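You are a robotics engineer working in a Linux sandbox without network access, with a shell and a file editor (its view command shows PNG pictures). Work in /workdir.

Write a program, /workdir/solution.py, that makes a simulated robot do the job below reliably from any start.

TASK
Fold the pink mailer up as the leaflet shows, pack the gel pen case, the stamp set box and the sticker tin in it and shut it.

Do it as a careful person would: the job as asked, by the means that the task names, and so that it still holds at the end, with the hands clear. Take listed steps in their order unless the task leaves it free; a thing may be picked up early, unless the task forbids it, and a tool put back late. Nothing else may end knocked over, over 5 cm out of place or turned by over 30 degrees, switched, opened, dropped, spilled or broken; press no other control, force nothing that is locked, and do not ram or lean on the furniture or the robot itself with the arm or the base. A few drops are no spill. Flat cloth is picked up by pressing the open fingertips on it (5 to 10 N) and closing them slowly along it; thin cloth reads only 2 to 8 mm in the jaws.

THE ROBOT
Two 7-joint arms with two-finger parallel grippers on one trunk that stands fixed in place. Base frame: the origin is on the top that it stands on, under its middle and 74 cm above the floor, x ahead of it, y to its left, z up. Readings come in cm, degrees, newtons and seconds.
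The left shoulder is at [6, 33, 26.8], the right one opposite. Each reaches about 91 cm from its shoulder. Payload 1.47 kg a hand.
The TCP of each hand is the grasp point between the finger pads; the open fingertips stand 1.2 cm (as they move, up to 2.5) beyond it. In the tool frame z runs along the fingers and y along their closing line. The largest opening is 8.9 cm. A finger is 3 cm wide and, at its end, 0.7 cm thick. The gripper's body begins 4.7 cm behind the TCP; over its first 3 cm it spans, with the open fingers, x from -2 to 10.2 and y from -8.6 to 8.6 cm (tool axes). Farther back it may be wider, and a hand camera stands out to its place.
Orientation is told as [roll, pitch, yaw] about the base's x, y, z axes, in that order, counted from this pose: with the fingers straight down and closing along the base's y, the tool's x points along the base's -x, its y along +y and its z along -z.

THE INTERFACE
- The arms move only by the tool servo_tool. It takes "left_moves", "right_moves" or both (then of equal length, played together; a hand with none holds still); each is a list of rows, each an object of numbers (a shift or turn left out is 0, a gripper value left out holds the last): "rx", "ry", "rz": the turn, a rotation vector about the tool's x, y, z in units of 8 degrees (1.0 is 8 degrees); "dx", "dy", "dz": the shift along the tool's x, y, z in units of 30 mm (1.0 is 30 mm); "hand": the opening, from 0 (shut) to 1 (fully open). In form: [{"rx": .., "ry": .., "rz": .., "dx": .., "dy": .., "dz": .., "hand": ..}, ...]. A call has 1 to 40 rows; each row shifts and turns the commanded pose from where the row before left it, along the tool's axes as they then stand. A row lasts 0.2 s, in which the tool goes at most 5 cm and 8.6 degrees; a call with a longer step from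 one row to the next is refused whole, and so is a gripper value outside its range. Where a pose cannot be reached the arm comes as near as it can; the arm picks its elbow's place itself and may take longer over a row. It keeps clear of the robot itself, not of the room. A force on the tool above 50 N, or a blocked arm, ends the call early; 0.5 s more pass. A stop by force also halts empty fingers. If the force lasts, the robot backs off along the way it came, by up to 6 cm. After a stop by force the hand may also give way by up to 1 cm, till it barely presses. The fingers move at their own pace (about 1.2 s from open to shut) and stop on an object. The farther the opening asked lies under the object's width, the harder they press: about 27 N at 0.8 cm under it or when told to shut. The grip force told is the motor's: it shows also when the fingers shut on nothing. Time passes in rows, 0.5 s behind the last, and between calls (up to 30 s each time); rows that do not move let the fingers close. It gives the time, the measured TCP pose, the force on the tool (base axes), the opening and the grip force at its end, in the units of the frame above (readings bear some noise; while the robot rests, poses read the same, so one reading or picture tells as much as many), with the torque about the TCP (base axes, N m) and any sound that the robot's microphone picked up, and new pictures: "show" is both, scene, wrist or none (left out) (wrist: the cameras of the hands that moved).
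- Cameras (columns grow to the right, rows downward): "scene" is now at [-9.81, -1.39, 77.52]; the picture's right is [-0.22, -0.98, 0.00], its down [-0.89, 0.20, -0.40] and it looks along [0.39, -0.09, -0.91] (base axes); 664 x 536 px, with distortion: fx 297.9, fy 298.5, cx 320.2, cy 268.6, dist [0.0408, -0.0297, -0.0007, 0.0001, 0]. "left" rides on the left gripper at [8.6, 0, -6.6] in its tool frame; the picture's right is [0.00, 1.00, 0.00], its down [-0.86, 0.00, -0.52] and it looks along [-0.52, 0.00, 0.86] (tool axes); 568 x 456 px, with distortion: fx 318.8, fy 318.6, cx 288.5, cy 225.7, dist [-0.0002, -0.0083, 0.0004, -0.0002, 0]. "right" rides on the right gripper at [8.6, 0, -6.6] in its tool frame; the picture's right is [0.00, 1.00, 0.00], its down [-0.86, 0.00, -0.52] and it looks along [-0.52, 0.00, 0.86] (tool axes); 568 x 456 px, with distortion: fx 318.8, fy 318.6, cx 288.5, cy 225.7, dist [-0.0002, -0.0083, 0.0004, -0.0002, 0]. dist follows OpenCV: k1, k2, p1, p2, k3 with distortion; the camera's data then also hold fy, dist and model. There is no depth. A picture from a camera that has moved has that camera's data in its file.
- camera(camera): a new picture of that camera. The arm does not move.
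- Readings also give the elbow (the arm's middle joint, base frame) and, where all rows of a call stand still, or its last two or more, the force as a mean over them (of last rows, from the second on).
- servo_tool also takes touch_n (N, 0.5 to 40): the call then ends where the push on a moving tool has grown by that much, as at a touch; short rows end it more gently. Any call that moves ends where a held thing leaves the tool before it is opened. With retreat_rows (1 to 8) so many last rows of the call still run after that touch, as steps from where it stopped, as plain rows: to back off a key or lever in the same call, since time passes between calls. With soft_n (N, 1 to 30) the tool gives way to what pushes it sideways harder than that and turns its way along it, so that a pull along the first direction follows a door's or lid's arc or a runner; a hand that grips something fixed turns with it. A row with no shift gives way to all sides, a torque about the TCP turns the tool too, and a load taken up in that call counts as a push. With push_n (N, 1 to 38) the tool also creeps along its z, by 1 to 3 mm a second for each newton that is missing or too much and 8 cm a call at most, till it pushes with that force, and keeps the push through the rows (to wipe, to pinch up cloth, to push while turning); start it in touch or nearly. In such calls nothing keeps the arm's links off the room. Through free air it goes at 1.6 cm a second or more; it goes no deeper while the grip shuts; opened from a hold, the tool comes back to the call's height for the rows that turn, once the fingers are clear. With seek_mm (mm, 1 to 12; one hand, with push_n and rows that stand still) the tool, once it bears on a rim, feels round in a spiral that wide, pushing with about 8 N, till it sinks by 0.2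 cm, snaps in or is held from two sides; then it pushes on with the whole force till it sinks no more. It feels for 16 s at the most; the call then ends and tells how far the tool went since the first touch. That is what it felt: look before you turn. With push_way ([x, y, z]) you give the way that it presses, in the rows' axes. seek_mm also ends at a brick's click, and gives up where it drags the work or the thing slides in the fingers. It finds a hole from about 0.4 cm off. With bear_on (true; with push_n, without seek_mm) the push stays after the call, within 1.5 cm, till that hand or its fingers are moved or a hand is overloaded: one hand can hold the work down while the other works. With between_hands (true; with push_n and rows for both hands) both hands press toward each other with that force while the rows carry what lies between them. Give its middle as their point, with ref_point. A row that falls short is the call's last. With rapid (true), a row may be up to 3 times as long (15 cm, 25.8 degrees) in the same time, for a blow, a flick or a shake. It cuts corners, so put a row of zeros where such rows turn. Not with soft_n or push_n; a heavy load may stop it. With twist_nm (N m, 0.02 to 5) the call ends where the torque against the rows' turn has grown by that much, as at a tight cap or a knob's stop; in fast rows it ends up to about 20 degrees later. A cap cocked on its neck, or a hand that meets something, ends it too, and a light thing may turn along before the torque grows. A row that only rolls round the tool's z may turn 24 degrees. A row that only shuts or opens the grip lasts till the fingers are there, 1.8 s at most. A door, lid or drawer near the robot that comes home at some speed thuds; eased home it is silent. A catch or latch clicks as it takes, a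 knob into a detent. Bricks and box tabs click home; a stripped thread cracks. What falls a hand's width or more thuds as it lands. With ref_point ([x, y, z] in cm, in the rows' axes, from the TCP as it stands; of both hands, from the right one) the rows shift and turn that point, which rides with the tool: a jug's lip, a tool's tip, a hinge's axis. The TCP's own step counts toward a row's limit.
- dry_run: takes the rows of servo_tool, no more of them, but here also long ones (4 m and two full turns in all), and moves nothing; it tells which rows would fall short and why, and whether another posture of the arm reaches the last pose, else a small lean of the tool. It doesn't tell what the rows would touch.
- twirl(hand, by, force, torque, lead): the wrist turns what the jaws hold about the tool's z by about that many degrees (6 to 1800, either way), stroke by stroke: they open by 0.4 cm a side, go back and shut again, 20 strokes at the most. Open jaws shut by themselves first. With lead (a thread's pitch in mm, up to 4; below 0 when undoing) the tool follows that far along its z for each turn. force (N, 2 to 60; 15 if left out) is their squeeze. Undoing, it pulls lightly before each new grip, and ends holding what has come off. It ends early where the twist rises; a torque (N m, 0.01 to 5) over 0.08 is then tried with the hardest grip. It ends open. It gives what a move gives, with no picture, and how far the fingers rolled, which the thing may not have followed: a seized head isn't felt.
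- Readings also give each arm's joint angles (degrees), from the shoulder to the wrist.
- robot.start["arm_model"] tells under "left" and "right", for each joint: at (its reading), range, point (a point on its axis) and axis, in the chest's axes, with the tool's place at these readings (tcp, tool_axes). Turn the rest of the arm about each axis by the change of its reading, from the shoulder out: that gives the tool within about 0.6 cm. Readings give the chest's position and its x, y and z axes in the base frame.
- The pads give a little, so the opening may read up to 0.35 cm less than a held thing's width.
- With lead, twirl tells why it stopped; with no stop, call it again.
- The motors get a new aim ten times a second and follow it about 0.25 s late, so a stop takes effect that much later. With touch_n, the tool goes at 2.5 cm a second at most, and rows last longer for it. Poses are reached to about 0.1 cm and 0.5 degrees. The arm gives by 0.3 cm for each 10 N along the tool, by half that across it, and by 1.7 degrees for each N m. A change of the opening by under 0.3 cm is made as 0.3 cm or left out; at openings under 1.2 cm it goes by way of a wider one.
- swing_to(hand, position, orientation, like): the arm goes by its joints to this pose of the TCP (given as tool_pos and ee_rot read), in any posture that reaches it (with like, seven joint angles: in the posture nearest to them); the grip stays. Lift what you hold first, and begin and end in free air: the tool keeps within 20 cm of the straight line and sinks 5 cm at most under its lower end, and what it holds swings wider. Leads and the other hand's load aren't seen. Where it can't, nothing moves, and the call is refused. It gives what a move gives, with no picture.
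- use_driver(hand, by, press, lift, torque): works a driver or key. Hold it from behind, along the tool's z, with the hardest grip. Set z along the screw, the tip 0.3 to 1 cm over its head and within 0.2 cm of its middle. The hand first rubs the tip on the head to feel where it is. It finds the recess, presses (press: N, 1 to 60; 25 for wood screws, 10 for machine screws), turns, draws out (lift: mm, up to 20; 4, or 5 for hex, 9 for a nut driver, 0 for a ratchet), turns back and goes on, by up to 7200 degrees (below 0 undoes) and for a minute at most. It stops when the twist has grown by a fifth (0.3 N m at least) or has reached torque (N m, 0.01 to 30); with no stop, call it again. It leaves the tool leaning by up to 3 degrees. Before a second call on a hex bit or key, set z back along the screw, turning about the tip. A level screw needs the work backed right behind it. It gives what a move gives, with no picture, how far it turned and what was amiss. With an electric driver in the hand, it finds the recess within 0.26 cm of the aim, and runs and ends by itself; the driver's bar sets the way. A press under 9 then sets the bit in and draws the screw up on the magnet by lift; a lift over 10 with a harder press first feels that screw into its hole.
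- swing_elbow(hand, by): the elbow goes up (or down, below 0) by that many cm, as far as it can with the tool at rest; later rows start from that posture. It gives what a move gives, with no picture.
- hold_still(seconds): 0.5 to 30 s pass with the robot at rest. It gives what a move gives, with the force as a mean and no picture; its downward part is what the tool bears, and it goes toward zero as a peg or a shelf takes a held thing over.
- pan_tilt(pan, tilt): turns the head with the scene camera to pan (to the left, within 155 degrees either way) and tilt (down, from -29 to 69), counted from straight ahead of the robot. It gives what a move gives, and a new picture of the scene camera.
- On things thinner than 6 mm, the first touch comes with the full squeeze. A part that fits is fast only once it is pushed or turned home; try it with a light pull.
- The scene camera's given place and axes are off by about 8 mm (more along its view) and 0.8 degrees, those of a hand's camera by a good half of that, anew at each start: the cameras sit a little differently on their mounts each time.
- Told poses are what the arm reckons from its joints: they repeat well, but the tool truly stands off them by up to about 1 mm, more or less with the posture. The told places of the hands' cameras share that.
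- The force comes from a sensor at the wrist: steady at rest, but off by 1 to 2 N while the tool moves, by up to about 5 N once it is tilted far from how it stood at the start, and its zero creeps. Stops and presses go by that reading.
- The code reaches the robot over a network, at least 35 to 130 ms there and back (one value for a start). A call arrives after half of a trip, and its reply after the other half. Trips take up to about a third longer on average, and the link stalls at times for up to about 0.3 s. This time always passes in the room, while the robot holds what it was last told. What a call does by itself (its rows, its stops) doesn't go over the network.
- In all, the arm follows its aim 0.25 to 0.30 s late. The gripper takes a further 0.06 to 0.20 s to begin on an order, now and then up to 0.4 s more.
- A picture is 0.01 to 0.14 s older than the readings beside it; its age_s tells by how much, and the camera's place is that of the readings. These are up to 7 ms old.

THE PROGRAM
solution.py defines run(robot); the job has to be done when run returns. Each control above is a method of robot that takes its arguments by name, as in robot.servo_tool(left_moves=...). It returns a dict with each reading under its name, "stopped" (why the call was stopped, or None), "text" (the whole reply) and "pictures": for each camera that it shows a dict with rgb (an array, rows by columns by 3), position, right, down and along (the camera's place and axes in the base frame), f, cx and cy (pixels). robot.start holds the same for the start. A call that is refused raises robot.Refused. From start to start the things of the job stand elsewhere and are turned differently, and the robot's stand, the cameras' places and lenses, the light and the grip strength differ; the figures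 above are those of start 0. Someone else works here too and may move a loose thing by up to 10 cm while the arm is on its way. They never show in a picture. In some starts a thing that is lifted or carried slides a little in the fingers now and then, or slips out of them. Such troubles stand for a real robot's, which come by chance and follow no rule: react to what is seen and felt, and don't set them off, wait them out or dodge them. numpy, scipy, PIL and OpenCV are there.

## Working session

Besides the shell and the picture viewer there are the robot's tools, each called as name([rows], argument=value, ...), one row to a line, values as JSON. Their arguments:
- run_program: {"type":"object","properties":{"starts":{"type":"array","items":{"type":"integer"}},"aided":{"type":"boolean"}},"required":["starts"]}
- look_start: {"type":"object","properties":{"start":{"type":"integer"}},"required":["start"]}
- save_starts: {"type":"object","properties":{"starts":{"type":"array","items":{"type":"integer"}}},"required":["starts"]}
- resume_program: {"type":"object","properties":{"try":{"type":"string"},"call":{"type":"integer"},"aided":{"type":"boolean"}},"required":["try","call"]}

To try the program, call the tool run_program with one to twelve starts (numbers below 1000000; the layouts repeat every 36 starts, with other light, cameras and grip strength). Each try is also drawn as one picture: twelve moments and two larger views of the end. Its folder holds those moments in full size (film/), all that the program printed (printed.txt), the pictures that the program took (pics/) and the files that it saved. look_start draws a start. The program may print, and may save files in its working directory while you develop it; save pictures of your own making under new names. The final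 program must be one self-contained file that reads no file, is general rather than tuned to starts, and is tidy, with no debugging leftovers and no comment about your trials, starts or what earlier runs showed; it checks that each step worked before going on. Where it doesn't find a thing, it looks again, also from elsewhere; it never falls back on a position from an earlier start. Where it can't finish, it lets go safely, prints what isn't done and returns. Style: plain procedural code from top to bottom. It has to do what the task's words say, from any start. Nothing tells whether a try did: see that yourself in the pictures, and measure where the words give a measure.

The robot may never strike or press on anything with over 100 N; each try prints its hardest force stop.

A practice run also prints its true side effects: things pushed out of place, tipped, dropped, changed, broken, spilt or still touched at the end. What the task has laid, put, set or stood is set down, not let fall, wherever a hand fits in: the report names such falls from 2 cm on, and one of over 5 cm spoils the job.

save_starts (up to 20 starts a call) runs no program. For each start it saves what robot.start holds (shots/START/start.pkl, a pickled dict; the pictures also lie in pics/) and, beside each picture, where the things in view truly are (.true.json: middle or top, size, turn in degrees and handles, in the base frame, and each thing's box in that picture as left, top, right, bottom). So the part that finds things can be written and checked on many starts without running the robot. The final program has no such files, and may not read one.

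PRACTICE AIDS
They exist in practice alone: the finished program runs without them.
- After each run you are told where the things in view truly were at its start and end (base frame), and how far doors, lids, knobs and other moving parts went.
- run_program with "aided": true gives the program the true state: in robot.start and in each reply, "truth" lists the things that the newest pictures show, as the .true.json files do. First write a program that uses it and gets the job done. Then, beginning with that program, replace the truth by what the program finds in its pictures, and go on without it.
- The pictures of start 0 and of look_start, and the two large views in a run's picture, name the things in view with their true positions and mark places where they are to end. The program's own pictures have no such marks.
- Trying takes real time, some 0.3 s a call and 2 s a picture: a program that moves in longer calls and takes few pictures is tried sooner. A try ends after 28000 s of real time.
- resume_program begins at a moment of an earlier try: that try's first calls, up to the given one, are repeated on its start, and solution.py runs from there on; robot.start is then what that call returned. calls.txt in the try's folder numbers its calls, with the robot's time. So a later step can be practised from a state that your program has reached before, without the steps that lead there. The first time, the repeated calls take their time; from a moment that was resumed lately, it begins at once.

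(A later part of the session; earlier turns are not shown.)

```bash
cd /workdir; cat src/b_arm.py src/c_blank.py
```

```text
# ---------------------------------------------------------------- the arms' reach

SHORTEST, UPRIGHT_SHORTEST, LONGEST = 14.5, 11.5, 62.0


def load_arms(start):
    chest = pose(start['chest position'], np.array(start['chest axes']).T)
    STATE['arms'] = {}
    for hand in HANDS:
        model = start['arm_model'][hand]
        axes = np.array([unit(a) for a in model['axis']]) @ chest[:3, :3].T
        cross = np.array([np.cross(np.eye(3), a) for a in axes])
        tool = chest @ pose(model['tcp'], Rotation.from_matrix(np.array(model['tool_axes']).T).as_matrix())
        STATE['arms'][hand] = dict(at=np.array(model['at']), range=np.array(model['range']), axes=axes, cross=cross,
                                   cross2=cross @ cross, points=apply(chest, model['point']), tool=tool)


def forward(hand, angles):
    """The tool's pose and the joints' points and axes at these joint angles."""
    arm = STATE['arms'][hand]
    change = np.radians(angles - arm['at'])[:, None, None]
    turns = np.eye(3) + np.sin(change) * arm['cross'] + (1 - np.cos(change)) * arm['cross2']
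    R, p, points, axes = np.eye(3), np.zeros(3), np.empty((7, 3)), np.empty((7, 3))
    for i in range(7):
        points[i], axes[i] = R @ arm['points'][i] + p, R @ arm['axes'][i]
        R = R @ turns[i]
        p = points[i] - R @ arm['points'][i]
    return pose(p, R) @ arm['tool'], points, axes


def solve_joints(hand, T, angles, rounds=40, settle=0):
    """Joint angles near the given ones that reach a pose, or None. The first `settle` rounds also ease the posture."""
    low, high = (STATE['arms'][hand]['range'] + [4, -4]).T
    for k in range(rounds):
        now, points, axes = forward(hand, angles)
        error = np.r_[T[:3, 3] - now[:3, 3], 25 * cv2.Rodrigues(T[:3, :3] @ now[:3, :3].T)[0].ravel()]
        size = np.linalg.norm(error)
        if size < 0.1 and k >= settle:
            return angles
        J = np.vstack([np.cross(axes, now[:3, 3] - points).T, 25 * axes.T])
        J_inv = J.T @ np.linalg.inv(J @ J.T + 2.0 * np.eye(6))
        change = J_inv @ error * min(1, 12 / (size + 1e-9))
        if k < settle:
            ease = -0.3 * ((2 * angles - low - high) / (high - low)) ** 5 - np.radians(angles) * [0, 0, 0.1, 0, 0.03, 0, 0]
            change += ease - J_inv @ (J @ ease)
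        angles = np.clip(angles + np.degrees(change), low, high)
    return None


def strain(hand, angles):
    low, high = STATE['arms'][hand]['range'].T
    return np.sum(((2 * angles - low - high) / (high - low)) ** 6) + np.radians(angles) ** 2 @ [0, 0, 0.3, 0, 0.05, 0, 0]


def posture_for(hand, T):
    """Easy joint angles for a pose, or None."""
    arm = STATE['arms'][hand]
    wrist = apply(T, [0, 0, -25]) - arm['points'][0]
    bearing = np.degrees(np.arctan2(wrist[1], wrist[0])) * np.sign(arm['axes'][0][2])
    found = []
    for twist, bend in ((0, 70), (70, 70), (-70, 70), (0, -20)):
        for roll in (-100, 100):
            found.append(solve_joints(hand, T, np.array([bearing, 10, 0, 90, twist, bend, roll], float), 60, 35))
    return min((angles for angles in found if angles is not None), key=lambda angles: strain(hand, angles), default=None)


def swing(hand, waypoint):
    """Goes by the joints to a waypoint in free air, in an easy posture."""
    T, width = waypoint
    angles = posture_for(hand, T)
    if angles is None:
        note('no posture', hand, T[:3, 3])
        return False
    orientation = Rotation.from_matrix(T[:3, :3] @ TOOL_DOWN).as_euler('xyz', degrees=True)
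    try:
        take_reply(STATE['robot'].swing_to(hand=hand, position=T[:3, 3].tolist(), orientation=orientation.tolist(), like=angles.tolist()))
    except STATE['robot'].Refused as why:
        note('swing refused', hand, why)
        return False
    if STATE['reply']['stopped'] or pose_gap(measured(hand), T) > 1.0:
        note('swing stopped', STATE['reply']['stopped'])
        take_measured_aim(hand)
        return False
    STATE['aim'][hand] = T, aim(hand)[1]
    return True


def untwist(hand):
    """Where a free arm has wound itself into a strained posture, swings it into an easy one, high over the table."""
    here, now = aim(hand), strain(hand, joints(hand))
    if now < 0.7:
        return
    above = eased(hand, (shift(z=max(40 - here[0][2, 3], 0)) @ here[0], here[1]))
    angles = posture_for(hand, above[0])
    if angles is not None and strain(hand, angles) < now - 0.45:
        note('untwist', hand, joints(hand).round(), angles.round())
        move(hand, [above], 4.5)
        swing(hand, above)
        move(hand, [here], 4.5)


def shoulder(hand):
    return STATE['arms'][hand]['points'][0]


def stretch(hand, T):
    """How far the middle of the wrist is from the shoulder, for one pose of the tool or for many."""
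    z = T[..., :3, 2]
    line = T[..., :3, 3] - 26.9 * z - shoulder(hand)
    along = np.sum(line * z, axis=-1)
    return np.hypot(along, np.linalg.norm(line - along[..., None] * z, axis=-1) - 7.6)


def wrist_roll(hand, T):
    """How far the camera's side is turned from the way that the arm points."""
    out = T[..., :2, 3] - 26.9 * T[..., :2, 2] - shoulder(hand)[:2]
    return (np.degrees(np.arctan2(T[..., 1, 0], T[..., 0, 0]) - np.arctan2(out[..., 1], out[..., 0])) + 180) % 360 - 180


def eased(hand, waypoint):
    """The waypoint, with the wrist leaning towards the shoulder as far as the arm's length asks."""
    T, width = waypoint
    tips = apply(T, [0, 0, tip_length(width)])
    for _ in range(90):
        if stretch(hand, T) <= LONGEST:
            break
        T = about(tips, unit(np.cross(shoulder(hand) - tips, T[:3, 2])), 0.5) @ T
    return T, width


def polar(hand, T, roll):
    """A pose as seen from the shoulder: bearing, distance, height, the camera's roll (near the given one) and the lean."""
    x, y, z = T[:3, 3] - shoulder(hand) * [1, 1, 0]
    bearing = np.degrees(np.arctan2(y, x))
    axis = np.cross(-Z, T[:3, 2])
    lean = axis / np.sinc(np.arccos(np.clip(-T[2, 2], -1, 1)) / np.pi)
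    heading = yaw_of(Rotation.from_rotvec(-lean).as_matrix() @ T[:3, :3])
    return np.array([bearing, np.hypot(x, y), z, roll + (heading - bearing - roll + 180) % 360 - 180, *lean[:2]])


def round_shoulder(hand, start, end, height=0.0):
    """A way between two waypoints that goes round the shoulder, no lower than a height."""
    roll = wrist_roll(hand, start[0])
    if abs(roll) > 120 and pose_gap(start[0], measured(hand)) < 3:
        roll = SIDE[hand] * joints(hand)[6]
    ends = np.array([polar(hand, start[0], roll), polar(hand, end[0], wrist_roll(hand, end[0]))])
    ends[:, 2] = np.maximum(ends[:, 2], height)
    count = 2 + int(np.max(np.abs(ends[1] - ends[0])[:4] / [12, 12, 12, 30]))
    way = []
    for bearing, distance, z, roll, *lean in np.linspace(*ends, count):
        axes = Rotation.from_rotvec([*lean, 0]).as_matrix() @ turn(Z, bearing + roll + 180) @ TOOL_DOWN
        way.append(eased(hand, (pose(shoulder(hand) * [1, 1, 0] + [distance * cos(bearing), distance * sin(bearing), z], axes), end[1])))
    return way + [end] if pose_gap(way[-1][0], end[0]) > 0.1 else way


def travel(hand, waypoint, height=0.0, step=4.5, carrying=False):
    """Takes a hand through free air to a waypoint, no lower than a height on the way."""
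    way = round_shoulder(hand, aim(hand), waypoint, height)
    if move(hand, way, step, 8.4, carrying=carrying):
        return True
    above = max(way[-2:], key=lambda w: w[0][2, 3]) if height else waypoint
    return not STATE['reply']['stopped'] and swing(hand, above) and move(hand, [waypoint], step, carrying=carrying)


def hand_balls(width):
    """Balls (middle in the tool's frame, radius) that cover a hand and its wrist."""
    tip = tip_length(width)
    fingers = [(x, s * (width / 2 + y), tip - z, r) for s in (1, -1)
               for x, y, z, r in ((0.8, 0.3, 0.7, 1.0), (-0.8, 0.3, 0.7, 1.0), (0, 0.6, 2.2, 1.7), (0, 1.0, 4.2, 1.8), (0, 2.6, 6.3, 2.0))]
    return np.array(fingers + [(0, 0, -6.5, 2.8), (0, 4.5, -7.5, 2.4), (0, -4.5, -7.5, 2.4), (8.8, 0, -6.8, 3.0), (6, 0, -10, 3.0),
                               (-3.5, 0, -10.6, 3.0), (0, 0, -11.5, 5.0), (0, 0, -17, 4.8), (0, 0, -22, 4.8), (0, 0, -27, 5.2)])


def robot_balls(hand):
    """Balls in the base frame that cover an arm as it stands."""
    balls = hand_balls(opening(hand))
    _, points, _ = forward(hand, joints(hand))
    chain = [points[0] * [1, 1, 0], points[0], points[3], points[5], points[6]]
    links = [np.r_[p, 6.5] for a, b in zip(chain, chain[1:]) for p in np.linspace(a, b, 8)]
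    return np.vstack([np.c_[apply(measured(hand), balls[:, :3]), balls[:, 3]], links])


# ---------------------------------------------------------------- the mailer
# Its frame lies on the table under the middle of its floor: x to the front wall, y to the left.

CARD = 0.3
HALF_DEPTH, HALF_WIDTH, WALL = 5.75, 9.58, 6.65
EAR_HINGE, WING_HINGE, LID_HINGE, TUCK_HINGE = 9.25, 8.42, -12.49, -23.65


def both_halves(half):
    return half + [(x, -y) for x, y in half[::-1]]


def list_panels():
    """Per panel, as the blank lies flat: its parent, a point of its crease, the way it extends and its outline."""
    panels = {
        'floor': (None, None, None, both_halves([(5.75, 9.58), (-5.75, 9.58)])),
        'front': ('floor', (5.75, 0), (1, 0), both_halves([(12.4, 9.25), (5.75, 9.25)])),
        'back': ('floor', (-5.75, 0), (-1, 0), both_halves([(-5.75, 9.25), (LID_HINGE, 9.25)])),
        'lid': ('back', (LID_HINGE, 0), (-1, 0), both_halves([(LID_HINGE, 8.42), (TUCK_HINGE, 8.42)])),
        'tuck': ('lid', (TUCK_HINGE, 0), (-1, 0), both_halves([(TUCK_HINGE, 8.0), (-27.7, 8.0), (-29.15, 7.4), (-29.78, 6.0)]))}
    ear = [(6.03, 9.25), (12.2, 9.25), (12.2, 11.7), (10.7, 14.55), (6.03, 14.55)]
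    for hand, s in SIDE.items():
        for name, parent, crease, outline in (
                ('front ear', 'front', EAR_HINGE, ear),
                ('back ear', 'back', EAR_HINGE, [(-x, y) for x, y in ear]),
                ('outer', 'floor', 9.58, [(5.9, 9.58), (5.9, 16.28), (-5.9, 16.28), (-5.9, 9.58)]),
                ('top', hand + ' outer', 16.28, [(5.45, 16.28), (5.45, 16.97), (-5.45, 16.97), (-5.45, 16.28)]),
                ('inner', hand + ' top', 16.97, [(5.45, 16.97), (5.2, 23.45), (-5.2, 23.45), (-5.45, 16.97)]),
                ('wing', 'lid', WING_HINGE, [(-12.7, 8.42), (-13.35, 10.3), (-15.0, 12.5), (-17.6, 14.22), (-20.95, 14.22), (-23.0, 8.42)])):
            panels[hand + ' ' + name] = parent, (0, s * crease), (0, s), [(x, s * y) for x, y in outline]
    return panels


PANELS = list_panels()


def panel_poses(folds):
    """Where each panel has gone from the flat blank, given the creases' angles."""
    poses = {}
    for name, (parent, crease, way, _) in PANELS.items():
        if parent is None:
            poses[name] = np.eye(4)
        elif folds.get(name):
            poses[name] = poses[parent] @ about([*crease, CARD / 2], np.cross([*way, 0], Z), folds[name])
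        else:
            poses[name] = poses[parent]
    return poses
```

```bash
cd /workdir; cat src/d_sight.py src/e_ways.py
```

```text
# ---------------------------------------------------------------- seeing

POST = np.array([(-7, 0, z, 5.0) for z in range(0, 45, 4)])
MOUNT_DOUBT = np.array([0.4, 0.4, 0.7, 0.45, 0.45, 0.45])


def take_picture(hand):
    picture = dict(STATE['robot'].camera(camera=hand)['pictures'][hand], hand=hand)
    picture['balls'] = np.vstack([robot_balls(h) for h in HANDS] + [POST])
    return prepared(picture)


def prepared(picture):
    """The picture with its tints (red and blue against green), its pinkness and the part that the robot leaves free."""
    rgb = cv2.GaussianBlur(picture['rgb'].astype(np.float32), (0, 0), 0.7)
    logs = np.log(rgb + 10)
    red, blue = logs[..., 0] - logs[..., 1], logs[..., 2] - logs[..., 1]
    faded = np.interp(rgb[..., 1], [155, 200], [1, 2.5]).astype(np.float32)
    pink = np.clip(faded * np.minimum(red + blue, 2 * (red - blue)), 0, 0.6) * np.clip((rgb[..., 0] - 30) / 35, 0, 1)
    free = np.ones(pink.shape, np.uint8)
    balls = picture['balls']
    depths = apply(inverse(camera_pose(picture)), balls[:, :3])[:, 2]
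    for pixel, radius, depth in zip(project(picture, balls[:, :3]), balls[:, 3], depths):
        if depth > 2 * radius:
            cv2.circle(free, tuple(int(c) for c in pixel), int(picture['f'] * radius / depth), 0, -1)
    return dict(picture, red=red, blue=blue, light=rgb.mean(-1), pink=pink, free=free.astype(np.float32))


def camera_pose(picture, mount=None):
    """The camera's pose: as told, and corrected for the way it sits on its mount."""
    mount = STATE['mount'][picture['hand']] if mount is None else mount
    told = pose(picture['position'], np.column_stack([picture['right'], picture['down'], picture['along']]))
    return told @ pose(mount[:3], Rotation.from_rotvec(mount[3:], degrees=True).as_matrix())


def project(picture, points, mount=None):
    p = apply(inverse(camera_pose(picture, mount)), points)
    x, y = np.moveaxis(p[..., :2] / np.maximum(p[..., 2:], 0.5), -1, 0)
    k1, k2, p1, p2, k3 = picture['dist']
    r2 = np.minimum(x * x + y * y, 2.0)
    gain = 1 + r2 * (k1 + r2 * (k2 + r2 * k3))
    near = r2 < 2.0
    return np.stack([picture['cx'] + picture['f'] * (x * gain + near * (2 * p1 * x * y + p2 * (r2 + 2 * x * x))),
                     picture['cy'] + picture['fy'] * (y * gain + near * (2 * p2 * x * y + p1 * (r2 + 2 * y * y)))], -1)


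def sample(image, pixels):
    pixels = np.clip(pixels, -100, 2000).astype(np.float32)
    return cv2.remap(image, pixels[..., 0], pixels[..., 1], cv2.INTER_LINEAR)


def plane(corner, size, cell, z):
    """The points of a level grid; rows run along x and columns along y."""
    x, y = np.meshgrid(*[c + np.arange(0, s, cell) for c, s in zip(corner, size)], indexing='ij')
    return np.stack([x, y, np.full_like(x, z, float)], -1)


def stencil(outlines, yaw, cell, reach):
    """A mask of outlines turned by an angle, with their origin in its middle."""
    half = int(reach / cell)
    mask = np.zeros((2 * half + 1,) * 2, np.uint8)
    for corners in outlines:
        corners = np.asarray(corners, float)[:, :2] @ turn(Z, yaw)[:2, :2].T / cell + half
        cv2.fillPoly(mask, [np.round(corners[:, ::-1] * 16).astype(np.int32)], 255, cv2.LINE_AA, 4)
    return mask.astype(np.float32) / 255


def correlate(grid, mask):
    return cv2.filter2D(grid.astype(np.float32), -1, mask, borderType=cv2.BORDER_CONSTANT)


def list_rim_points():
    """Points along the panels' edges: the panel's number, the point and one a little outside it."""
    rows = []
    for number, panel in enumerate(PANELS.values()):
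        corners = np.array(panel[3], float)
        for a, b in zip(corners, np.roll(corners, -1, 0)):
            out = unit([b[1] - a[1], a[0] - b[0]])
            out *= np.sign(out @ (a + b - 2 * corners.mean(0)))
            count = int(np.linalg.norm(b - a) / 0.6)
            along = unit(b - a)
            for share in (np.arange(count) + 0.5) / max(count, 1):
                p = a + share * (b - a)
                rows.append([number, *p, CARD / 2, *(p + 0.2 * along), CARD / 2, *(p + 0.2 * out), CARD / 2])
    rows = np.array(rows)
    return rows[:, 0].astype(int), rows[:, 1:].reshape(-1, 3, 3)


RIM_PANEL, RIM_POINTS = list_rim_points()


def rim_points(B, folds):
    poses = (B @ np.array(list(panel_poses(folds).values())))[RIM_PANEL]
    return np.einsum('nij,nkj->nki', poses[:, :3, :3], RIM_POINTS) + poses[:, None, :3, 3]


def silhouette(picture, B, folds, mount=None):
    mask = np.zeros(picture['pink'].shape, np.uint8)
    for name, T in panel_poses(folds).items():
        corners = project(picture, apply(B @ T, [(x, y, CARD / 2) for x, y in PANELS[name][3]]), mount)
        cv2.fillPoly(mask, [np.round(np.clip(corners, -2000, 2000) * 16).astype(np.int32)], 1, cv2.LINE_8, 4)
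    return mask.astype(np.float32)


def outline(picture, B, folds, mount=None):
    """The rim points that lie on the model's outline in a picture: their numbers, places, normals and pixels to the cm."""
    points = rim_points(B, folds)
    at, along, out = np.moveaxis(project(picture, points, mount), 1, 0)
    normal = (along - at)[:, ::-1] * [1, -1]
    normal /= np.linalg.norm(normal, axis=1, keepdims=True) + 1e-9
    normal *= np.sign(np.sum(normal * (out - at), 1, keepdims=True))
    scale = picture['f'] / np.linalg.norm(points[:, 0] - picture['position'], axis=1, keepdims=True)
    across = at[:, None] + normal[:, None] * (scale * [-0.5, 0.3, 0.55, 0.9])[..., None]
    inside = sample(silhouette(picture, B, folds, mount), across) > 0.5
    chosen = np.flatnonzero(inside[:, 0] & ~inside[:, 1:].any(1) & (sample(picture['free'], across).min(1) > 0.99))
    return chosen, at[chosen], normal[chosen], scale[chosen]


def match_edges(picture, B, folds, mount, reach):
    """Pairs the model's outline with pink edges up to a distance away.
    Gives the rim points' numbers, their normals, the edges' places in the picture, and how many were looked for."""
    chosen, at, normal, scale = outline(picture, B, folds, mount)
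    if not len(chosen):
        return chosen, normal, at, 0
    steps = np.arange(-int(reach * scale.max()) - 4, int(reach * scale.max()) + 5)
    line = at[:, None] + normal[:, None] * steps[:, None]
    profile = sample(picture['pink'], line)
    drop = (profile[:, :-4] + profile[:, 1:-3] - profile[:, 3:-1] - profile[:, 4:]) / 2
    steps = steps[2:-2]
    worth = np.minimum(drop, 0.2 + 0.2 * drop) * (1 - 0.5 * (steps / (reach * scale + 1)) ** 2) * (sample(picture['free'], line)[:, 2:-2] > 0.99)
    best = np.clip(np.argmax(worth, 1), 1, len(steps) - 2)
    rows = np.arange(len(best))
    before, peak, after = (drop[rows, best + k] for k in (-1, 0, 1))
    offset = steps[best] + np.clip(0.5 * (after - before) / np.maximum(2 * peak - before - after, 1e-3), -1.5, 1.5)
    good = (peak > 0.13) & (worth[rows, best] > 0.07)
    return chosen[good], normal[good], (at + normal * offset[:, None])[good], len(chosen)


def fit_mailer(pictures, B, folds, loose=(), calibrate=False, reaches=(2.0, 1.2, 0.7, 0.4, 0.3)):
    """Fits the mailer's pose, its loose creases and perhaps the cameras' mounts to the outline in pictures.
    Gives the pose, the creases' angles, the mounts and the share of the outline that agrees."""
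    count = 3 + len(loose)
    doubt = np.r_[3.0, 3.0, 10.0, [15.0] * len(loose), np.tile(MOUNT_DOUBT, 2 * calibrate)]
    values = np.r_[np.zeros(count), [m for hand in HANDS for m in STATE['mount'][hand]] * calibrate]

    def model(values):
        mounts = dict(zip(HANDS, values[count:].reshape(2, 6))) if calibrate else STATE['mount']
        return B @ flat_pose(*values[:3]), dict(folds, **{n: folds.get(n, 0) + v for n, v in zip(loose, values[3:])}), mounts

    def misses(values):
        now, angles, mounts = model(values)
        points = rim_points(now, angles)[:, 0]
        return np.concatenate([np.sum((project(p, points[chosen], mounts[p['hand']]) - edges) * normal, 1)
                               for p, (chosen, normal, edges, _) in zip(pictures, matches)])

    for reach in reaches:
        now, angles, mounts = model(values)
        matches = [match_edges(p, now, angles, mounts[p['hand']], reach) for p in pictures]
        for _ in range(3):
            miss = misses(values)
            J = np.array([misses(values + 0.01 * e) - miss for e in np.eye(len(values))]).T / 0.01
            weight = 0.4 / (1 + (miss / (4.0 * reach)) ** 2) ** 2
            values = values - np.linalg.solve(J.T * weight @ J + np.diag(doubt ** -2), J.T * weight @ miss + values / doubt ** 2)
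    looked = sum(m[3] for m in matches)
    return (*model(values), np.sum(np.abs(misses(values)) < 2.0) / max(looked, 40))


def search_mailer(picture, B, folds):
    """The pose near B at which the mailer's outline best parts pink from the rest of a picture."""
    chosen = outline(picture, B, folds)[0]
    if not len(chosen):
        return B
    points = rim_points(np.eye(4), folds)[chosen]
    frames = np.array([B @ flat_pose(x, y, yaw) for x in np.arange(-12, 13, 1.5) for y in np.arange(-12, 13, 1.5) for yaw in range(-42, 43, 7)])
    inner, outer = (sample(np.minimum(picture['pink'], 0.3), project(picture, carried(frames, points[:, 0] + k * (points[:, 2] - points[:, 0]))))
                    for k in (-5, 5))
    return frames[np.argmax(np.mean(inner - outer, 1))]


# ---------------------------------------------------------------- the map of the table

MAP_CORNER, MAP_SIZE = np.array([-20.0, -110.0]), (120, 220)
BLANK_OUTLINES = [panel[3] for panel in PANELS.values()]


def map_layers(pictures):
    """Per square centimetre of the table's plane: whether it is seen, pink, dark or of the table's colour.
    Each spot is taken from the nearest picture that is not too bright there."""
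    grid = plane(MAP_CORNER - 0.25, MAP_SIZE, 0.5, 0.0)
    nearest = np.full(grid.shape[:2], np.inf)
    layers = np.zeros(grid.shape[:2] + (4,), np.float32)
    for picture in pictures:
        pixels = project(picture, grid)
        red, blue, light, pink, free = (sample(picture[name], pixels) for name in ('red', 'blue', 'light', 'pink', 'free'))
        seen = free > 0.99
        bright = np.percentile(light[seen], 90)
        plain = seen & (light > 0.6 * bright) & (pink < 0.2)
        table = (np.hypot(red - np.median(red[plain]), 0.7 * (blue - np.median(blue[plain]))) < 0.11) & (light > 0.35 * bright)
        distance = np.where(seen, np.linalg.norm(grid - picture['position'], axis=-1) * (1 + (light > 195)), np.inf)
        layers[distance < nearest] = np.stack([seen, pink > 0.25, light < 0.3 * bright, table], -1)[distance < nearest]
        nearest = np.minimum(nearest, distance)
    return np.moveaxis(cv2.resize(layers, MAP_SIZE[::-1], interpolation=cv2.INTER_AREA), -1, 0)


def find_blank(pictures):
    """The flat blank's rough pose in the pictures, or None."""
    seen, pink, dark, table = map_layers(pictures)
    best = 0, None
    for yaw in range(-180, 180, 4):
        inner = stencil(BLANK_OUTLINES, yaw, 1.0, 35)
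        around = cv2.dilate(inner, np.ones((5, 5))) - inner
        score = (correlate(pink - (seen - pink), inner) - correlate(pink, around)) / inner.sum()
        cell = np.unravel_index(np.argmax(score), score.shape)
        if score[cell] > best[0]:
            best = score[cell], flat_pose(*(MAP_CORNER + cell), yaw)
    return best[1] if best[0] > 0.4 else None


# ---------------------------------------------------------------- the things to pack

# Their length, width and height, and their tint (red, blue) against the table.
ITEMS = {'gel pen case': ((13.5, 4.0, 1.6), (-0.75, 0.0)),
         'stamp set box': ((9.5, 4.8, 1.7), (0.0, -0.7)),
         'sticker tin': ((7.0, 4.5, 1.6), (0.1, 0.45))}
BOARD = 0.6


def oblong(length, width):
    return both_halves([(length / 2, width / 2), (-length / 2, width / 2)])


def find_item(picture, name, corner, size, cell, base=BOARD, yaws=range(0, 180, 6)):
    """Looks in a part of the table for an item's coloured rim round its white label. Gives how well it fits, and its pose."""
    (length, width, height), tint = ITEMS[name]
    pixels = project(picture, plane(corner, size, cell, base + height))
    red, blue, light, free = (sample(picture[layer], pixels) for layer in ('red', 'blue', 'light', 'free'))
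    tints = np.stack([red - 0.11, blue + 0.16], -1)
    along, aside = tints @ unit(tint), np.abs(tints @ unit([-tint[1], tint[0]]))
    colour = np.clip((along - 1.5 * np.maximum(aside - 0.12, 0)) / np.linalg.norm(tint), 0, 1) * np.clip(light / 40, 0, 1) * free
    scores = []
    for yaw in yaws:
        whole, label, halo = (stencil([oblong(*s)], yaw, cell, length / 2 + 2) for s in (
            (length, width), (0.72 * length, 0.56 * width), (length + 3, width + 3)))
        rim = (whole - label) / np.sum(whole - label)
        rest = 0.6 * label / label.sum() + 0.4 * (halo - whole) / np.sum(halo - whole)
        on_rim, off_rim = correlate(colour, rim), correlate(colour, rest)
        spread = np.sqrt(np.maximum(2 * correlate(colour ** 2, rim + rest) - (on_rim + off_rim) ** 2, 0))
        scores.append((on_rim - off_rim) / (spread + 0.12))
    scores = np.array(scores)
    k, i, j = np.unravel_index(np.argmax(scores), scores.shape)
    return scores[k, i, j], flat_pose(corner[0] + i * cell, corner[1] + j * cell, yaws[k], base)


# ---------------------------------------------------------------- the hands' ways round the mailer
# A way is a list of waypoints in the mailer's frame, for the left hand. The right hand takes its mirror image.

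MIRROR = np.diag([1.0, -1.0, 1.0, 1.0])
RIM, LIFTED = 7.0, 75
HINGE = np.array([-HALF_DEPTH, 0, 6.89])


def sided(hand, way):
    return way if hand == 'left' else [(MIRROR @ T @ MIRROR, width) for T, width in way]


def leaning(lean, camera=X, ahead=0.0):
    """Tool axes with the wrist leaning out to the side, and perhaps a little to the front."""
    return turn(Y, ahead) @ tool_axes(Z * cos(lean) + Y * sin(lean), camera)


def pokes(points, lean=52, ahead=0.0):
    """Shut fingers that come in from the side."""
    return [fingers_at(point, leaning(lean, X, ahead)) for point in points]


def prop(point, axes):
    """Shut fingers with their lowest corner on a point."""
    return fingers_at(point, axes, 0.0, -np.sign(np.round(axes[2, :2], 3)) * [1.4, 0.6])


def pad(x, y, z, tilt, width=FULL, lean=0.0):
    """The front finger's tip on a point, the hand closing across the front wall."""
    axes = leaning(lean, Y, tilt)
    return fingers_at([x, y, z], axes, width, (0, width / 2 * np.sign(axes[0, 1])))


def front_pinch(y=4.0, z=3.0, width=0.0, angle=90):
    """Fingers on either side of the front wall, which stands at an angle."""
    T, _ = fingers_at([HALF_DEPTH, y, z], leaning(15, Y), max(width, CARD))
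    return about([HALF_DEPTH, 0, CARD / 2], Y, 90 - angle) @ T, width


def straddle(x, y, z, width):
    """Fingers on either side of a side wall."""
    return fingers_at([x, y, z], leaning(0, X, 4), width)


def roller(y, z, lean, width):
    """The inner finger's tip on a point, the hand closing across a side wall."""
    axes = leaning(lean, X, 4)
    return fingers_at([0.5, y, z], axes, width, (0, -np.sign(axes[1, 1]) * width / 2))


def on_rim(y, z):
    return fingers_at([0, y, z], leaning(20, Y), FULL, (-1.5, 0))


def edges(points, y=2.0, edge=-1, ahead=6):
    """The rear (-1) or front (1) lower corner of shut fingers on points (x, z)."""
    axes = leaning(50, X, ahead)
    return [fingers_at([x, y, z], axes, 0.0, (1.5 * edge, -0.65 * np.sign(axes[2, 1]))) for x, z in points]


LOOKOUT = pokes([(6, 17, 22)], 25)
WING_VIEW, LID_VIEW = pokes([(-6, 21, 19)], 42), pokes([(0, 22, 15)], 50)
OVERLOOK = [fingers_at([-4, 11, 24], leaning(15, -Y))]
ON_FLOOR = fingers_at([0, 0, CARD], leaning(0), 7.0)


def lifting_way(y):
    """The front finger goes under the half raised front wall, carries its edge up and ends astride the wall."""
    y = min(y + 5, 4)
    way = [pad(13.5, y, 2, 15), pad(13, y, 0.25, 15)]
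    for angle in (8, 16, 24, 32, 42, 52, 62, 73):
        x, z = HALF_DEPTH + 0.15 * sin(angle) + WALL * cos(angle), 0.15 - 0.15 * cos(angle) + WALL * sin(angle)
        bite, lag = np.interp(angle, [32, 50], [0.5, 0.1]), np.interp(angle, [8, 42, 73], [0.7, 0.9, 3.4])
        way.append(pad(x - bite - lag * sin(15) / cos(15), y, max(0.25, z - lag), 15, lean=np.interp(angle, [42, 73], [0, 15])))
    return way + [pad(6.75, y, 2.85, 15, 1.5, 15), front_pinch(y, angle=LIFTED)]


def tipped(angle):
    """How the front wall moves when the floor is tipped over the back crease and the wall is kept nearly upright."""
    return (shift(z=-np.interp(angle, [60, 90], [0, 0.15])) @ about([-HALF_DEPTH, 0, CARD / 2], -Y, angle)
            @ about([HALF_DEPTH, 0, CARD / 2], -Y, min(5, angle / 9) - angle))


def ear_way(end, wall, up):
    """Round an ear of the front (1) or back (-1) wall, which stands at an angle, folding it in."""
    sweep = [(-2.6 if end > 0 else -3.3, 13.3), (1.0, 13.1), (3.5, 11.6), (5.2, 9.6), (5.0, 7.5), (4.0, 5.9), (2.9, 5.2)]
    return pokes([(end * (HALF_DEPTH + up * cos(wall) - inside * sin(wall)), y,
                   CARD / 2 + up * sin(wall) + max(0, inside - 1.5) * cos(wall)) for inside, y in sweep])


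TO_FRONT_EAR = pokes([(8.4, 16, 11)])
TO_BACK_EAR = pokes([(1, 6, 3), (0, 9, 3.5), (0, 12, 5), (-1, 17.5, 4), (-9.5, 17.5, 3)])
FROM_BACK_EAR = pokes([(-2, 5.4, 3), (-1.2, 5.4, 9), (0, 17.5, 11)])
RIGHTING_BACK = pokes([(-15, 17.5, 12), (-15, 12.8, 12), (-6, 12.8, 13.5), (-11, 12.8, 13.5), (-11, 17.5, 13.5), (0, 17.5, 13)])
UNDER_SIDE = [roller(26, 11, 42, 0), roller(25, 2.8, 42, 0), roller(21.6, 2.8, 42, 0)]
SIDE_UP = [roller(9.7 + 12.3 * cos(a), 12.3 * sin(a), 43, np.interp(a, [10, 85], [0, 5.0])) for a in (25, 40, 55, 70, 85)]
SIDE_OVER = [roller(*row) for row in (
    (9.0, 11.0, 40, 5.0), (7.4, 10.0, 30, 4.8), (6.6, 8.8, 20, 4.6), (6.5, 7.0, 10, 4.5), (6.5, 5.8, 0, 4.4), (6.5, 4.2, 0, 3.9),
    (6.5, 2.3, 0, 3.5), *[(9.8 - width, 2.3, 0, width) for width in np.arange(3.1, 1.2, -0.3)], (8.75, 2.3, 0, 1.0))]
SIDE_AGAIN = [roller(7.4, 13, 30, 4.8)] + SIDE_OVER[1:]


def wing_way(lid):
    """Round a wing of the lid, which leans forward by an angle, folding it in; and the way out again.
    The push begins low down and far out, where it bends the wing's crease sooner than the lid's."""
    sweep = [(7, 19, 5.6), (-3.6, 19, 2.7), (-3.6, 12.5, 2.7), (0, 12.5, 2.7), (1.8, 11.7, 2.9), (3.2, 10.5, 3.8), (4.6, 8.6, 5.0),
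             (4.8, 6.3, 5.6), (3.6, 4.6, 5.6), (2.0, 3.8, 5.6)]
    out = [(5.7, 4.5, 5.6), (8.2, 7, 5.6), (8.7, 17, 5.6)]
    return [pokes(apply(about(HINGE, Y, lid), HINGE + part)) for part in (sweep, out)]


def bending_way():
    """Against the lid's inside, bending it back."""
    spots = [apply(about(HINGE, Y, angle), HINGE + [1.7, 3.8, 6.5]) for angle in (0, -20, -40, -62)]
    return pokes([(1, 15, 14), (0, 3.8, 13.4)] + spots, ahead=18)


def lid_spot(lid, along):
    """A point (x, z) on the lid's outside."""
    return apply(about(HINGE, Y, lid), HINGE + [-CARD / 2, 0, along])[::2]


def behind_lid(lid):
    return [edges([lid_spot(lid - 15, 9.5)], y, 1, 0)[0] for y in (19, 6)]


TUCK_BEND = edges([(9.5, 7.3), (9.45, 4.5), (9.35, 1.7), (8.75, 2.6), (7.9, 4.0), (6.9, 5.8), (5.8, 7.4), (4.4, 7.8)])
TUCK_ROUND = edges([(6.5, 7.6), (10, 8), (10.5, 14), (6.3, 14.5)])
TUCK_IN = edges([(6.3, 12), (5.6, 10.9), (4.5, 10.6), (3.1, 10.7), (3.3, 9.6), (3.8, 8.4), (4.3, 7.5)])
LID_HOME = edges([lid_spot(a, 10) for a in (58, 70, 78, 85, 90, 91.5)], 2, 1, 0)


def item_grasp(end, lean):
    """Fingers across an item, in the frame under its middle, with the camera over one end and the wrist leaning to the other."""
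    axes = tool_axes(Z * cos(lean) - end * X * sin(lean), end * X)
    return pose([0, 0, 0.4 + 1.5 * sin(lean)], axes)
```

```bash
cd /workdir; cat src/f_plan.py; cat dev/dev.py
```

```text
# ---------------------------------------------------------------- choosing where to work

COLUMNS = np.array([(6.0, 33.0, 6.3), (6.0, -33.0, 6.3), (-7.0, 0.0, 5.5)])
COARSE_HAND = np.array([(0, 0, 1.2, 1.6), (0, 3, -6.5, 3.2), (0, -3, -6.5, 3.2), (8.8, 0, -6.8, 3.0), (0, 0, -13, 5.5), (0, 0, -25, 5.2)])
STEPS = np.array([1.5, 1.5, 6.0])
# For each stage: the panels that lie flat, and how far forward the floor needs the table under it.
FLAT, WALLED, FORMED = ('floor', 'outer', 'inner', 'back', 'wing', 'tuck'), ('floor', 'outer', 'inner'), ('floor',)
BORNE = {FLAT: 0.0, WALLED: 3.5, FORMED: 4.5}


def inside_table(dark):
    """How far each spot is inside the table's edges. They are square to each other, and the dark floor shows beyond them."""
    cells = plane(MAP_CORNER, MAP_SIZE, 1.0, 0.0)[..., :2]

    def edge(angle, floor):
        out = cells @ [cos(angle), sin(angle)]
        steps = np.correlate(np.histogram(out[floor], np.arange(0.5, 120))[0], np.repeat([-1, 1], 4))
        return steps.max(), np.argmax(steps) + 4.0 - out

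    longest = max(range(360), key=lambda angle: edge(angle, dark)[0])
    inside = np.full(dark.shape, 100.0)
    for angle in longest + np.arange(0, 360, 90):
        step, gap = edge(angle, dark & (inside > 1))
        if step > 50:
            inside = np.minimum(inside, gap)
    return inside


def map_room(pictures, B):
    """Notes how far each spot of the table is from its edge and from the low and the tall things on it."""
    seen, pink, dark, table = (layer > 0.5 for layer in map_layers(pictures))
    cells = plane(MAP_CORNER, MAP_SIZE, 1.0, 0.0)
    blank = np.zeros(seen.shape, np.uint8)
    for corners in BLANK_OUTLINES:
        cv2.fillPoly(blank, [np.round(apply(B, [(*p, 0) for p in corners])[:, 1::-1] - MAP_CORNER[::-1]).astype(np.int32)], 1)
    STATE['room'] = {'table': inside_table(dark & (cells[..., 0] > -5))}
    things = (STATE['room']['table'] > 1) & seen & ~table & ~dark & ~ndimage.binary_dilation(blank, iterations=3)
    things = ndimage.binary_opening(things, np.ones((2, 2)))
    low = np.min([np.linalg.norm(cells - I[:3, 3], axis=-1) for I in STATE['items'].values()], 0) < 12
    for name, mask in (('low', things & low), ('tall', things & ~low)):
        mask[0, 0] = True
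        mask = ndimage.binary_fill_holes(ndimage.binary_closing(mask, iterations=2) | mask)
        STATE['room'][name] = ndimage.distance_transform_edt(~mask) - ndimage.distance_transform_edt(mask)


def room(name, points):
    cells = (points[..., :2] - MAP_CORNER).reshape(-1, 2).T
    return ndimage.map_coordinates(STATE['room'][name], cells, order=1, mode='nearest').reshape(points.shape[:-1])


def column_gap(points):
    return np.min([np.hypot(points[..., 0] - x, points[..., 1] - y) - radius for x, y, radius in COLUMNS], 0)


def leeway(hand, frames, way, shortest=SHORTEST):
    """For each frame, the least room (cm) that the arm has along a way: to its limits, the robot and the things around."""
    least = np.full(len(frames), np.inf)
    radii = COARSE_HAND[:, 3]
    for T, _ in way:
        poses = frames @ T
        length, balls = stretch(hand, poses), carried(poses, COARSE_HAND[:, :3])
        gaps = [column_gap(balls) - radii - 3] + [np.hypot(np.maximum(room(name, balls), 0), np.maximum(balls[..., 2] - top, 0)) - radii + 1.5
                                                   for name, top in (('low', 1.5), ('tall', 8))]
        apart = np.linalg.norm((balls[:, -1] - shoulder(OTHER[hand]))[:, :2], axis=1) - 18
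        least = np.min([least, apart, LONGEST + 1 - length, length - shortest, (174 - np.abs(wrist_roll(hand, poses))) / 5, *np.min(gaps, 2)], 0)
    return least


def worry(gap, wanted=3.0):
    return np.maximum(wanted - gap, 0) ** 2 + 25 * np.maximum(-gap, 0)


def unease(hand, frames, way, shortest=SHORTEST):
    return worry(leeway(hand, frames, sided(hand, way), shortest))


def lying_points(names):
    """Points round the edges of those panels whose names hold one of these words."""
    numbers = [number for number, name in enumerate(PANELS) if any(word in name for word in names)]
    return RIM_POINTS[np.isin(RIM_PANEL, numbers), 0][::6]


def item_gap(points):
    return np.min([np.linalg.norm(np.maximum(np.abs(apply(inverse(I), points)[..., :2]) - np.array(ITEMS[name][0][:2]) / 2, 0), axis=-1)
                   for name, I in STATE['items'].items()], 0)


def crowding(frames, names):
    """How badly these panels, lying flat, would run into things, or the floor over the table's edge.
    For a toll, the side walls alone may lie over the rim of the items' board."""
    points = carried(frames, lying_points(names))
    corners = carried(frames, [(x, y, 0) for x in (-HALF_DEPTH, BORNE[names]) for y in (-HALF_WIDTH, HALF_WIDTH)])
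    low, tall = room('low', points).min(1), room('tall', points).min(1)
    cost = worry(np.minimum(low, tall) - 0.5, 2.0)
    if names == WALLED:
        cost = np.minimum(cost, 6 + worry(np.min([low + 4.5, item_gap(points).min(1), tall], 0) - 0.5, 2.0))
    return 2 * cost + worry(room('table', corners).min(1), 2.0)


def lifting_choices():
    """Props on the floor for the helping hand, each with the place, nearly in line, where the leading hand pushes on the front edge."""
    return [(prop([-2.9, y, CARD], turn(Z, back) @ leaning(lean)), 3.5 - y)
            for lean in (35, 48) for y in (4.5, 8.0, 1.0) for back in (30, 5, 55)]


def tipping_choices():
    """Props on the back wall for the helping hand, well to the side of the leading hand."""
    return [prop([-10.5, max(y, 8 - STATE['pinch']), CARD], turn(Z, back) @ leaning(lean, -Y))
            for lean, back, y in ((40, 45, 5), (48, 30, 6), (48, 12, 7.5))]


def lifting_unease(lead, frames):
    leading = {y: unease(lead, frames, [pad(13, y, 0, 3), lifting_way(y)[0], lifting_way(y)[-1]], UPRIGHT_SHORTEST) for y in (2.5, -1.0, -4.5)}
    return np.array([unease(OTHER[lead], frames, [spot]) + leading[y] + 0.2 * k for k, (spot, y) in enumerate(lifting_choices())])


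def tipping_unease(lead, frames):
    way = [(tipped(angle) @ front_pinch(STATE['pinch'])[0], 0) for angle in (0, 90, 138)]
    swept = column_gap(carried(frames, lying_points(('tuck', 'wing', 'back ear', 'inner')))).min(1)
    return (np.array([unease(OTHER[lead], frames, [spot]) + k for k, spot in enumerate(tipping_choices())])
            + unease(lead, frames, way, UPRIGHT_SHORTEST) + worry(swept - 0.5, 2.0))


def walls_unease(lead, frames):
    both = ear_way(1, 90, 3)[::6] + TO_BACK_EAR[-1:] + ear_way(-1, 80, 1.5)[::6] + [UNDER_SIDE[1], SIDE_UP[-1], SIDE_OVER[-1]]
    return unease(lead, frames, both + [front_pinch(STATE['pinch']), bending_way()[-1]]) + unease(OTHER[lead], frames, both + RIGHTING_BACK[:2])


def grasps():
    return [item_grasp(end, lean) for lean in (0, 20) for end in (1, -1)]


def grasp_leeway(hand, frames):
    """For each grasp and each frame of an item, the room that the arm has, less a toll for leaning."""
    return np.array([leeway(hand, frames, [(shift(z=z) @ G @ shift(z=-2), 0) for z in (3, 12)]) - (k >= 2) for k, G in enumerate(grasps())])


def closing_unease(lead, frames):
    wing = [wing_way(-20)[0][k] for k in (1, 2, -1)]
    total = unease(lead, frames, wing + [front_pinch(2), *behind_lid(-20), TUCK_BEND[2], LID_HOME[-1]])
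    total += unease(OTHER[lead], frames, wing + [on_rim(9.1, RIM)])
    putting = {hand: grasp_leeway(hand, frames @ flat_pose(0, 0, 90)).reshape(2, 2, -1).max(1) for hand in HANDS}
    for I in STATE['items'].values():
        taking = {hand: grasp_leeway(hand, I[None]).reshape(2, 2, 1).max(1) for hand in HANDS}
        total += worry(np.max([np.minimum(taking[hand], putting[hand]) for hand in HANDS], (0, 1))) / 2
        x, y, _ = np.einsum('nji,nj->in', frames[:, :3, :3], I[:3, 3] - frames[:, :3, 3])
        total += worry(np.hypot(np.maximum(np.abs(x + 3) - 8.5, 0), np.maximum(np.abs(y) - 14.2, 0)) - 7, 5.0) / 3
    return total


def grid_round(B, turns=11):
    """Poses of the mailer round its present one."""
    offsets = np.stack(np.meshgrid(*[np.arange(-n, n + 1) for n in (16, 22, turns)], indexing='ij'), -1)
    spots = offsets * STEPS + [B[0, 3], B[1, 3], yaw_of(B)]
    frames = np.tile(np.eye(4), (spots.size // 3, 1, 1))
    frames[:, :2, 3] = spots.reshape(-1, 3)[:, :2]
    frames[:, :3, :3] = Rotation.from_euler('z', spots.reshape(-1, 3)[:, 2:], degrees=True).as_matrix()
    return spots, frames


def cheapest_path(spots, toll, cost):
    """The poses from the grid's middle to where the cost, with the tolls on the way there, is least."""
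    toll, cost = toll.reshape(spots.shape[:3]), cost.reshape(spots.shape[:3])
    start = tuple(np.array(toll.shape) // 2)
    strides = 0.1 * np.linalg.norm(np.indices((3, 3, 3)) - 1, axis=0)
    total = np.full(toll.shape, 1e9)
    total[start] = 0.0
    for _ in range(60):
        total = np.minimum(total, ndimage.grey_erosion(total, structure=-strides, mode='nearest') + toll)
    cell = np.unravel_index(np.argmin(total + cost + 2 * (total > 0)), total.shape)
    STATE['planned'] = round(total[cell], 1), round(cost[cell], 1)  # dev
    path = [spots[cell]]
    padded = np.pad(total, 1, constant_values=1e9)
    while cell != start:
        near = padded[tuple(slice(c, c + 3) for c in cell)] + strides
        near[1, 1, 1] = 1e9
        cell = tuple(np.array(cell) + np.unravel_index(np.argmin(near), near.shape) - 1)
        path.append(spots[cell])
    path = np.array(path[::-1])
    path[1:-1] = (path[:-2] + path[1:-1] + path[2:]) / 3
    return [flat_pose(*spot) for spot in path[1:]]


def plan_slide(lead, lying):
    """Where to slide the mailer by its front wall for the next stage, with an eye on the later ones."""
    spots, frames = grid_round(STATE['box'])
    crowded = crowding(frames, lying)
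    cost = closing_unease(lead, frames)
    if lying != FORMED:
        cost = 0.2 * np.minimum(cost, 30) + walls_unease(lead, frames)
    if lying == FLAT:
        cost = 0.2 * np.minimum(cost, 30) + tipping_unease(lead, frames).min(0)
    x, y, yaw = spots.reshape(-1, 3).T
    askew = (yaw / 25) ** 2 + (np.maximum(33 - x, 0) / 5) ** 2 + (np.maximum(np.abs(y) - 30, 0) / 12) ** 2
    pinch = front_pinch(STATE['pinch'], angle=LIFTED if lying == FLAT else 90)
    return cheapest_path(spots, 0.05 * (crowded + unease(lead, frames, [pinch], UPRIGHT_SHORTEST)), cost + crowded + askew)


def starting_unease(lead, frames):
    return lifting_unease(lead, frames).min(0) + unease(OTHER[lead], frames, LOOKOUT) / 8 + 6 * (SIDE[lead] * frames[:, 1, 3] < 0)


def plan_drag(hand):
    """Where to drag the flat blank so that both hands get at it. Dragging does not turn it."""
    spots, frames = grid_round(STATE['box'], 0)
    crowded = crowding(frames, FLAT)
    cost = np.min([starting_unease(lead, frames) for lead in HANDS], 0)
    return cheapest_path(spots, 0.1 * (crowded + unease(hand, frames, [ON_FLOOR])), cost + crowded)

import builtins, pickle, time as _time
_log = open('log.txt', 'w')
NCALL = [0]
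def note(*a):
    if TAPE: return
    builtins.print(f"[{STATE['reply'].get('time', 0):.0f}s c{NCALL[0]}]", *a, file=_log, flush=True)
TRACED = ('raise_front', 'raise_back', 'fold_ears', 'take_ears', 'roll_side', 'take_side', 'bend_lid_back', 'pack_item', 'shut', 'fold_wing', 'tuck_flap', 'press_lid', 'drag')
REPLAY = None; WATCH = (); TAPE = []; STAGE = ['']
def _pack(out):
    if isinstance(out, dict) and out.get('pictures'):
        return dict(out, pictures={k: dict(p, rgb=cv2.imencode('.png', p['rgb'])[1].tobytes()) for k, p in out['pictures'].items()})
    return out
def _unpack(out):
    if isinstance(out, dict) and out.get('pictures'):
        return dict(out, pictures={k: dict(p, rgb=cv2.imdecode(np.frombuffer(p['rgb'], np.uint8), 1)) for k, p in out['pictures'].items()})
    return out
def _record(n, out):
    with open('tape.pkl', 'ab') as f: pickle.dump((n, out), f)
class Spy:
    def __init__(s, r): s.r = r; s.Refused = r.Refused; s.start = r.start
    def __getattr__(s, n):
        f = getattr(s.r, n)
        def g(**k):
            while TAPE and TAPE[0][0] == 'peek': _record(*TAPE.pop(0)); NCALL[0] += 1
            NCALL[0] += 1
            if TAPE:
                m, out = TAPE.pop(0); assert m == n, (m, n, NCALL); _record(m, out); out = _unpack(out)
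                if not TAPE: builtins.print('--- live', NCALL[0], STATE['reply']['time'], s.r.start.get('time'), file=_log, flush=True)
                if isinstance(out, str): raise s.Refused(out)
            else:
                try: out = f(**k)
                except s.Refused as why: _record(n, str(why)); raise
                _record(n, _pack(out))
            if n == 'camera': STATE['truth'] = out.get('truth', [])
            return out
        return g
def begin(robot):
    start = robot.start
    if REPLAY:
        import glob
        with open(glob.glob(f'/workdir/runs/{REPLAY[0]}*/tape.pkl')[0], 'rb') as f: TAPE.extend(pickle.load(f) for _ in range(REPLAY[1] + 1))
        start = _unpack(TAPE.pop(0)[1])
    _record('start', _pack(start))
    STATE['robot'] = Spy(robot); STATE['reply'] = start
    load_arms(start)
    STATE['aim'] = {h: (measured(h), opening(h)) for h in HANDS}
def peek(tag='', camera='scene'):
    if TAPE: return
    NCALL[0] += 1; STATE['truth'] = STATE['robot'].r.camera(camera=camera).get('truth', []); _record('peek', None)
    B = STATE['box']; s = ' ' + tag
    for h in HANDS:
        p = apply(inverse(B) @ measured(h), [0, 0, tip_length(opening(h))]); f = B[:3, :3].T @ force(h)
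        s += f' {h[0].upper()}({p[0]:.1f} {p[1]:.1f} {p[2]:.2f} w{opening(h):.1f} F {f[0]:.0f} {f[1]:.0f} {f[2]:.0f})'
    note(s, _off(B), *[f'{_short(k)}={v:.{1 if k in ("front", "back") else 0}f}' for k, v in sorted(true_folds().items()) if abs(v - STATE['folds'].get(k, 0)) > 2.5 or k in ('front', 'back')])
_move_hands = move_hands
def move_hands(ways, *a, **k):
    if TAPE or STAGE[-1] not in WATCH: return _move_hands(ways, *a, **k)
    for targets in zip(*ways.values()):
        ok = _move_hands({h: [t] for h, t in zip(ways, targets)}, *a, **k); peek()
        if not ok: return False
    return True
def true_folds():
    out = {}
    for t in STATE.get('truth', []):
        if 'now' in t:
            n = t['name'][12:].replace('left', '#').replace('right', 'left').replace('#', 'right')
            for a, b in (('front wall', 'front'), ('back wall', 'back'), ('tuck flap', 'tuck'), ('outer wall', 'outer'), ('inner wall', 'inner'), ('wall top', 'top'), ('lid wing', 'wing')): n = n.replace(a, b)
            out[n] = t['now']
    return out
_short = lambda k: "".join(w[0] for w in k.split()) if " " in k else k
def _off(B, name='pink mailer', turn_=90):
    m = next((t for t in STATE.get('truth', []) if t['name'] == name), None)
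    if not m: return '?'
    c = apply(inverse(B), m['centre']); return f"({c[0]:.1f} {c[1]:.1f} z{m['centre'][2]:.1f} y{(m['yaw']-turn_-yaw_of(B)+90)%180-90:.0f} t{m['tilt']})"
def check_item(name, I, off): note('  item fit', round(STATE['fit'], 2), 'off', round(off, 1), 'true at', _off(I, name, 0))
_take = take_picture
def take_picture(hand):
    p = _take(hand); q = {k: v for k, v in p.items() if k not in ('rgb', 'red', 'blue', 'light', 'pink', 'free')}
    import sys; fr = sys._getframe(1); names = []
    while fr and len(names) < 4: names.append(f'{fr.f_code.co_name}'); fr = fr.f_back
    q.update(png=cv2.imencode('.png', p['rgb'])[1].tobytes(), tag='<'.join(n for n in names if n not in ('look', '_look', 'check')), call=NCALL[0], truth=STATE['truth'], folds=true_folds(), box=STATE.get('box'), guess=dict(STATE['folds']), mount=dict(STATE['mount']))
    with open('shots.pkl', 'ab') as f: pickle.dump(q, f)
    return p
_look = look
def look(hand, loose=(), picture=None):
    before = STATE['box']; ok = _look(hand, loose, picture); d = inverse(before) @ STATE['box']; tf = true_folds()
    note(f"look {hand[0]} {'ok' if ok else 'BAD'} {STATE['share']:.2f} moved({d[0,3]:.1f} {d[1,3]:.1f} {yaw_of(d):.0f})", *[f"{_short(n)}={STATE['folds'].get(n, 0):.0f}" for n in loose], '| true', _off(STATE['box']),
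         *[f'{_short(k)}={v:.0f}' for k, v in tf.items() if k in loose or abs(v - STATE['folds'].get(k, 0)) > 4])
    return ok
def _traced(name):
    f = globals()[name]
    def g(*a, **k):
        note('==', name, *[x for x in a if isinstance(x, str)]); STAGE.append(name)
        try: return f(*a, **k)
        finally: STAGE.pop()
    globals()[name] = g
for _n in TRACED: 
    if _n in globals(): _traced(_n)
```

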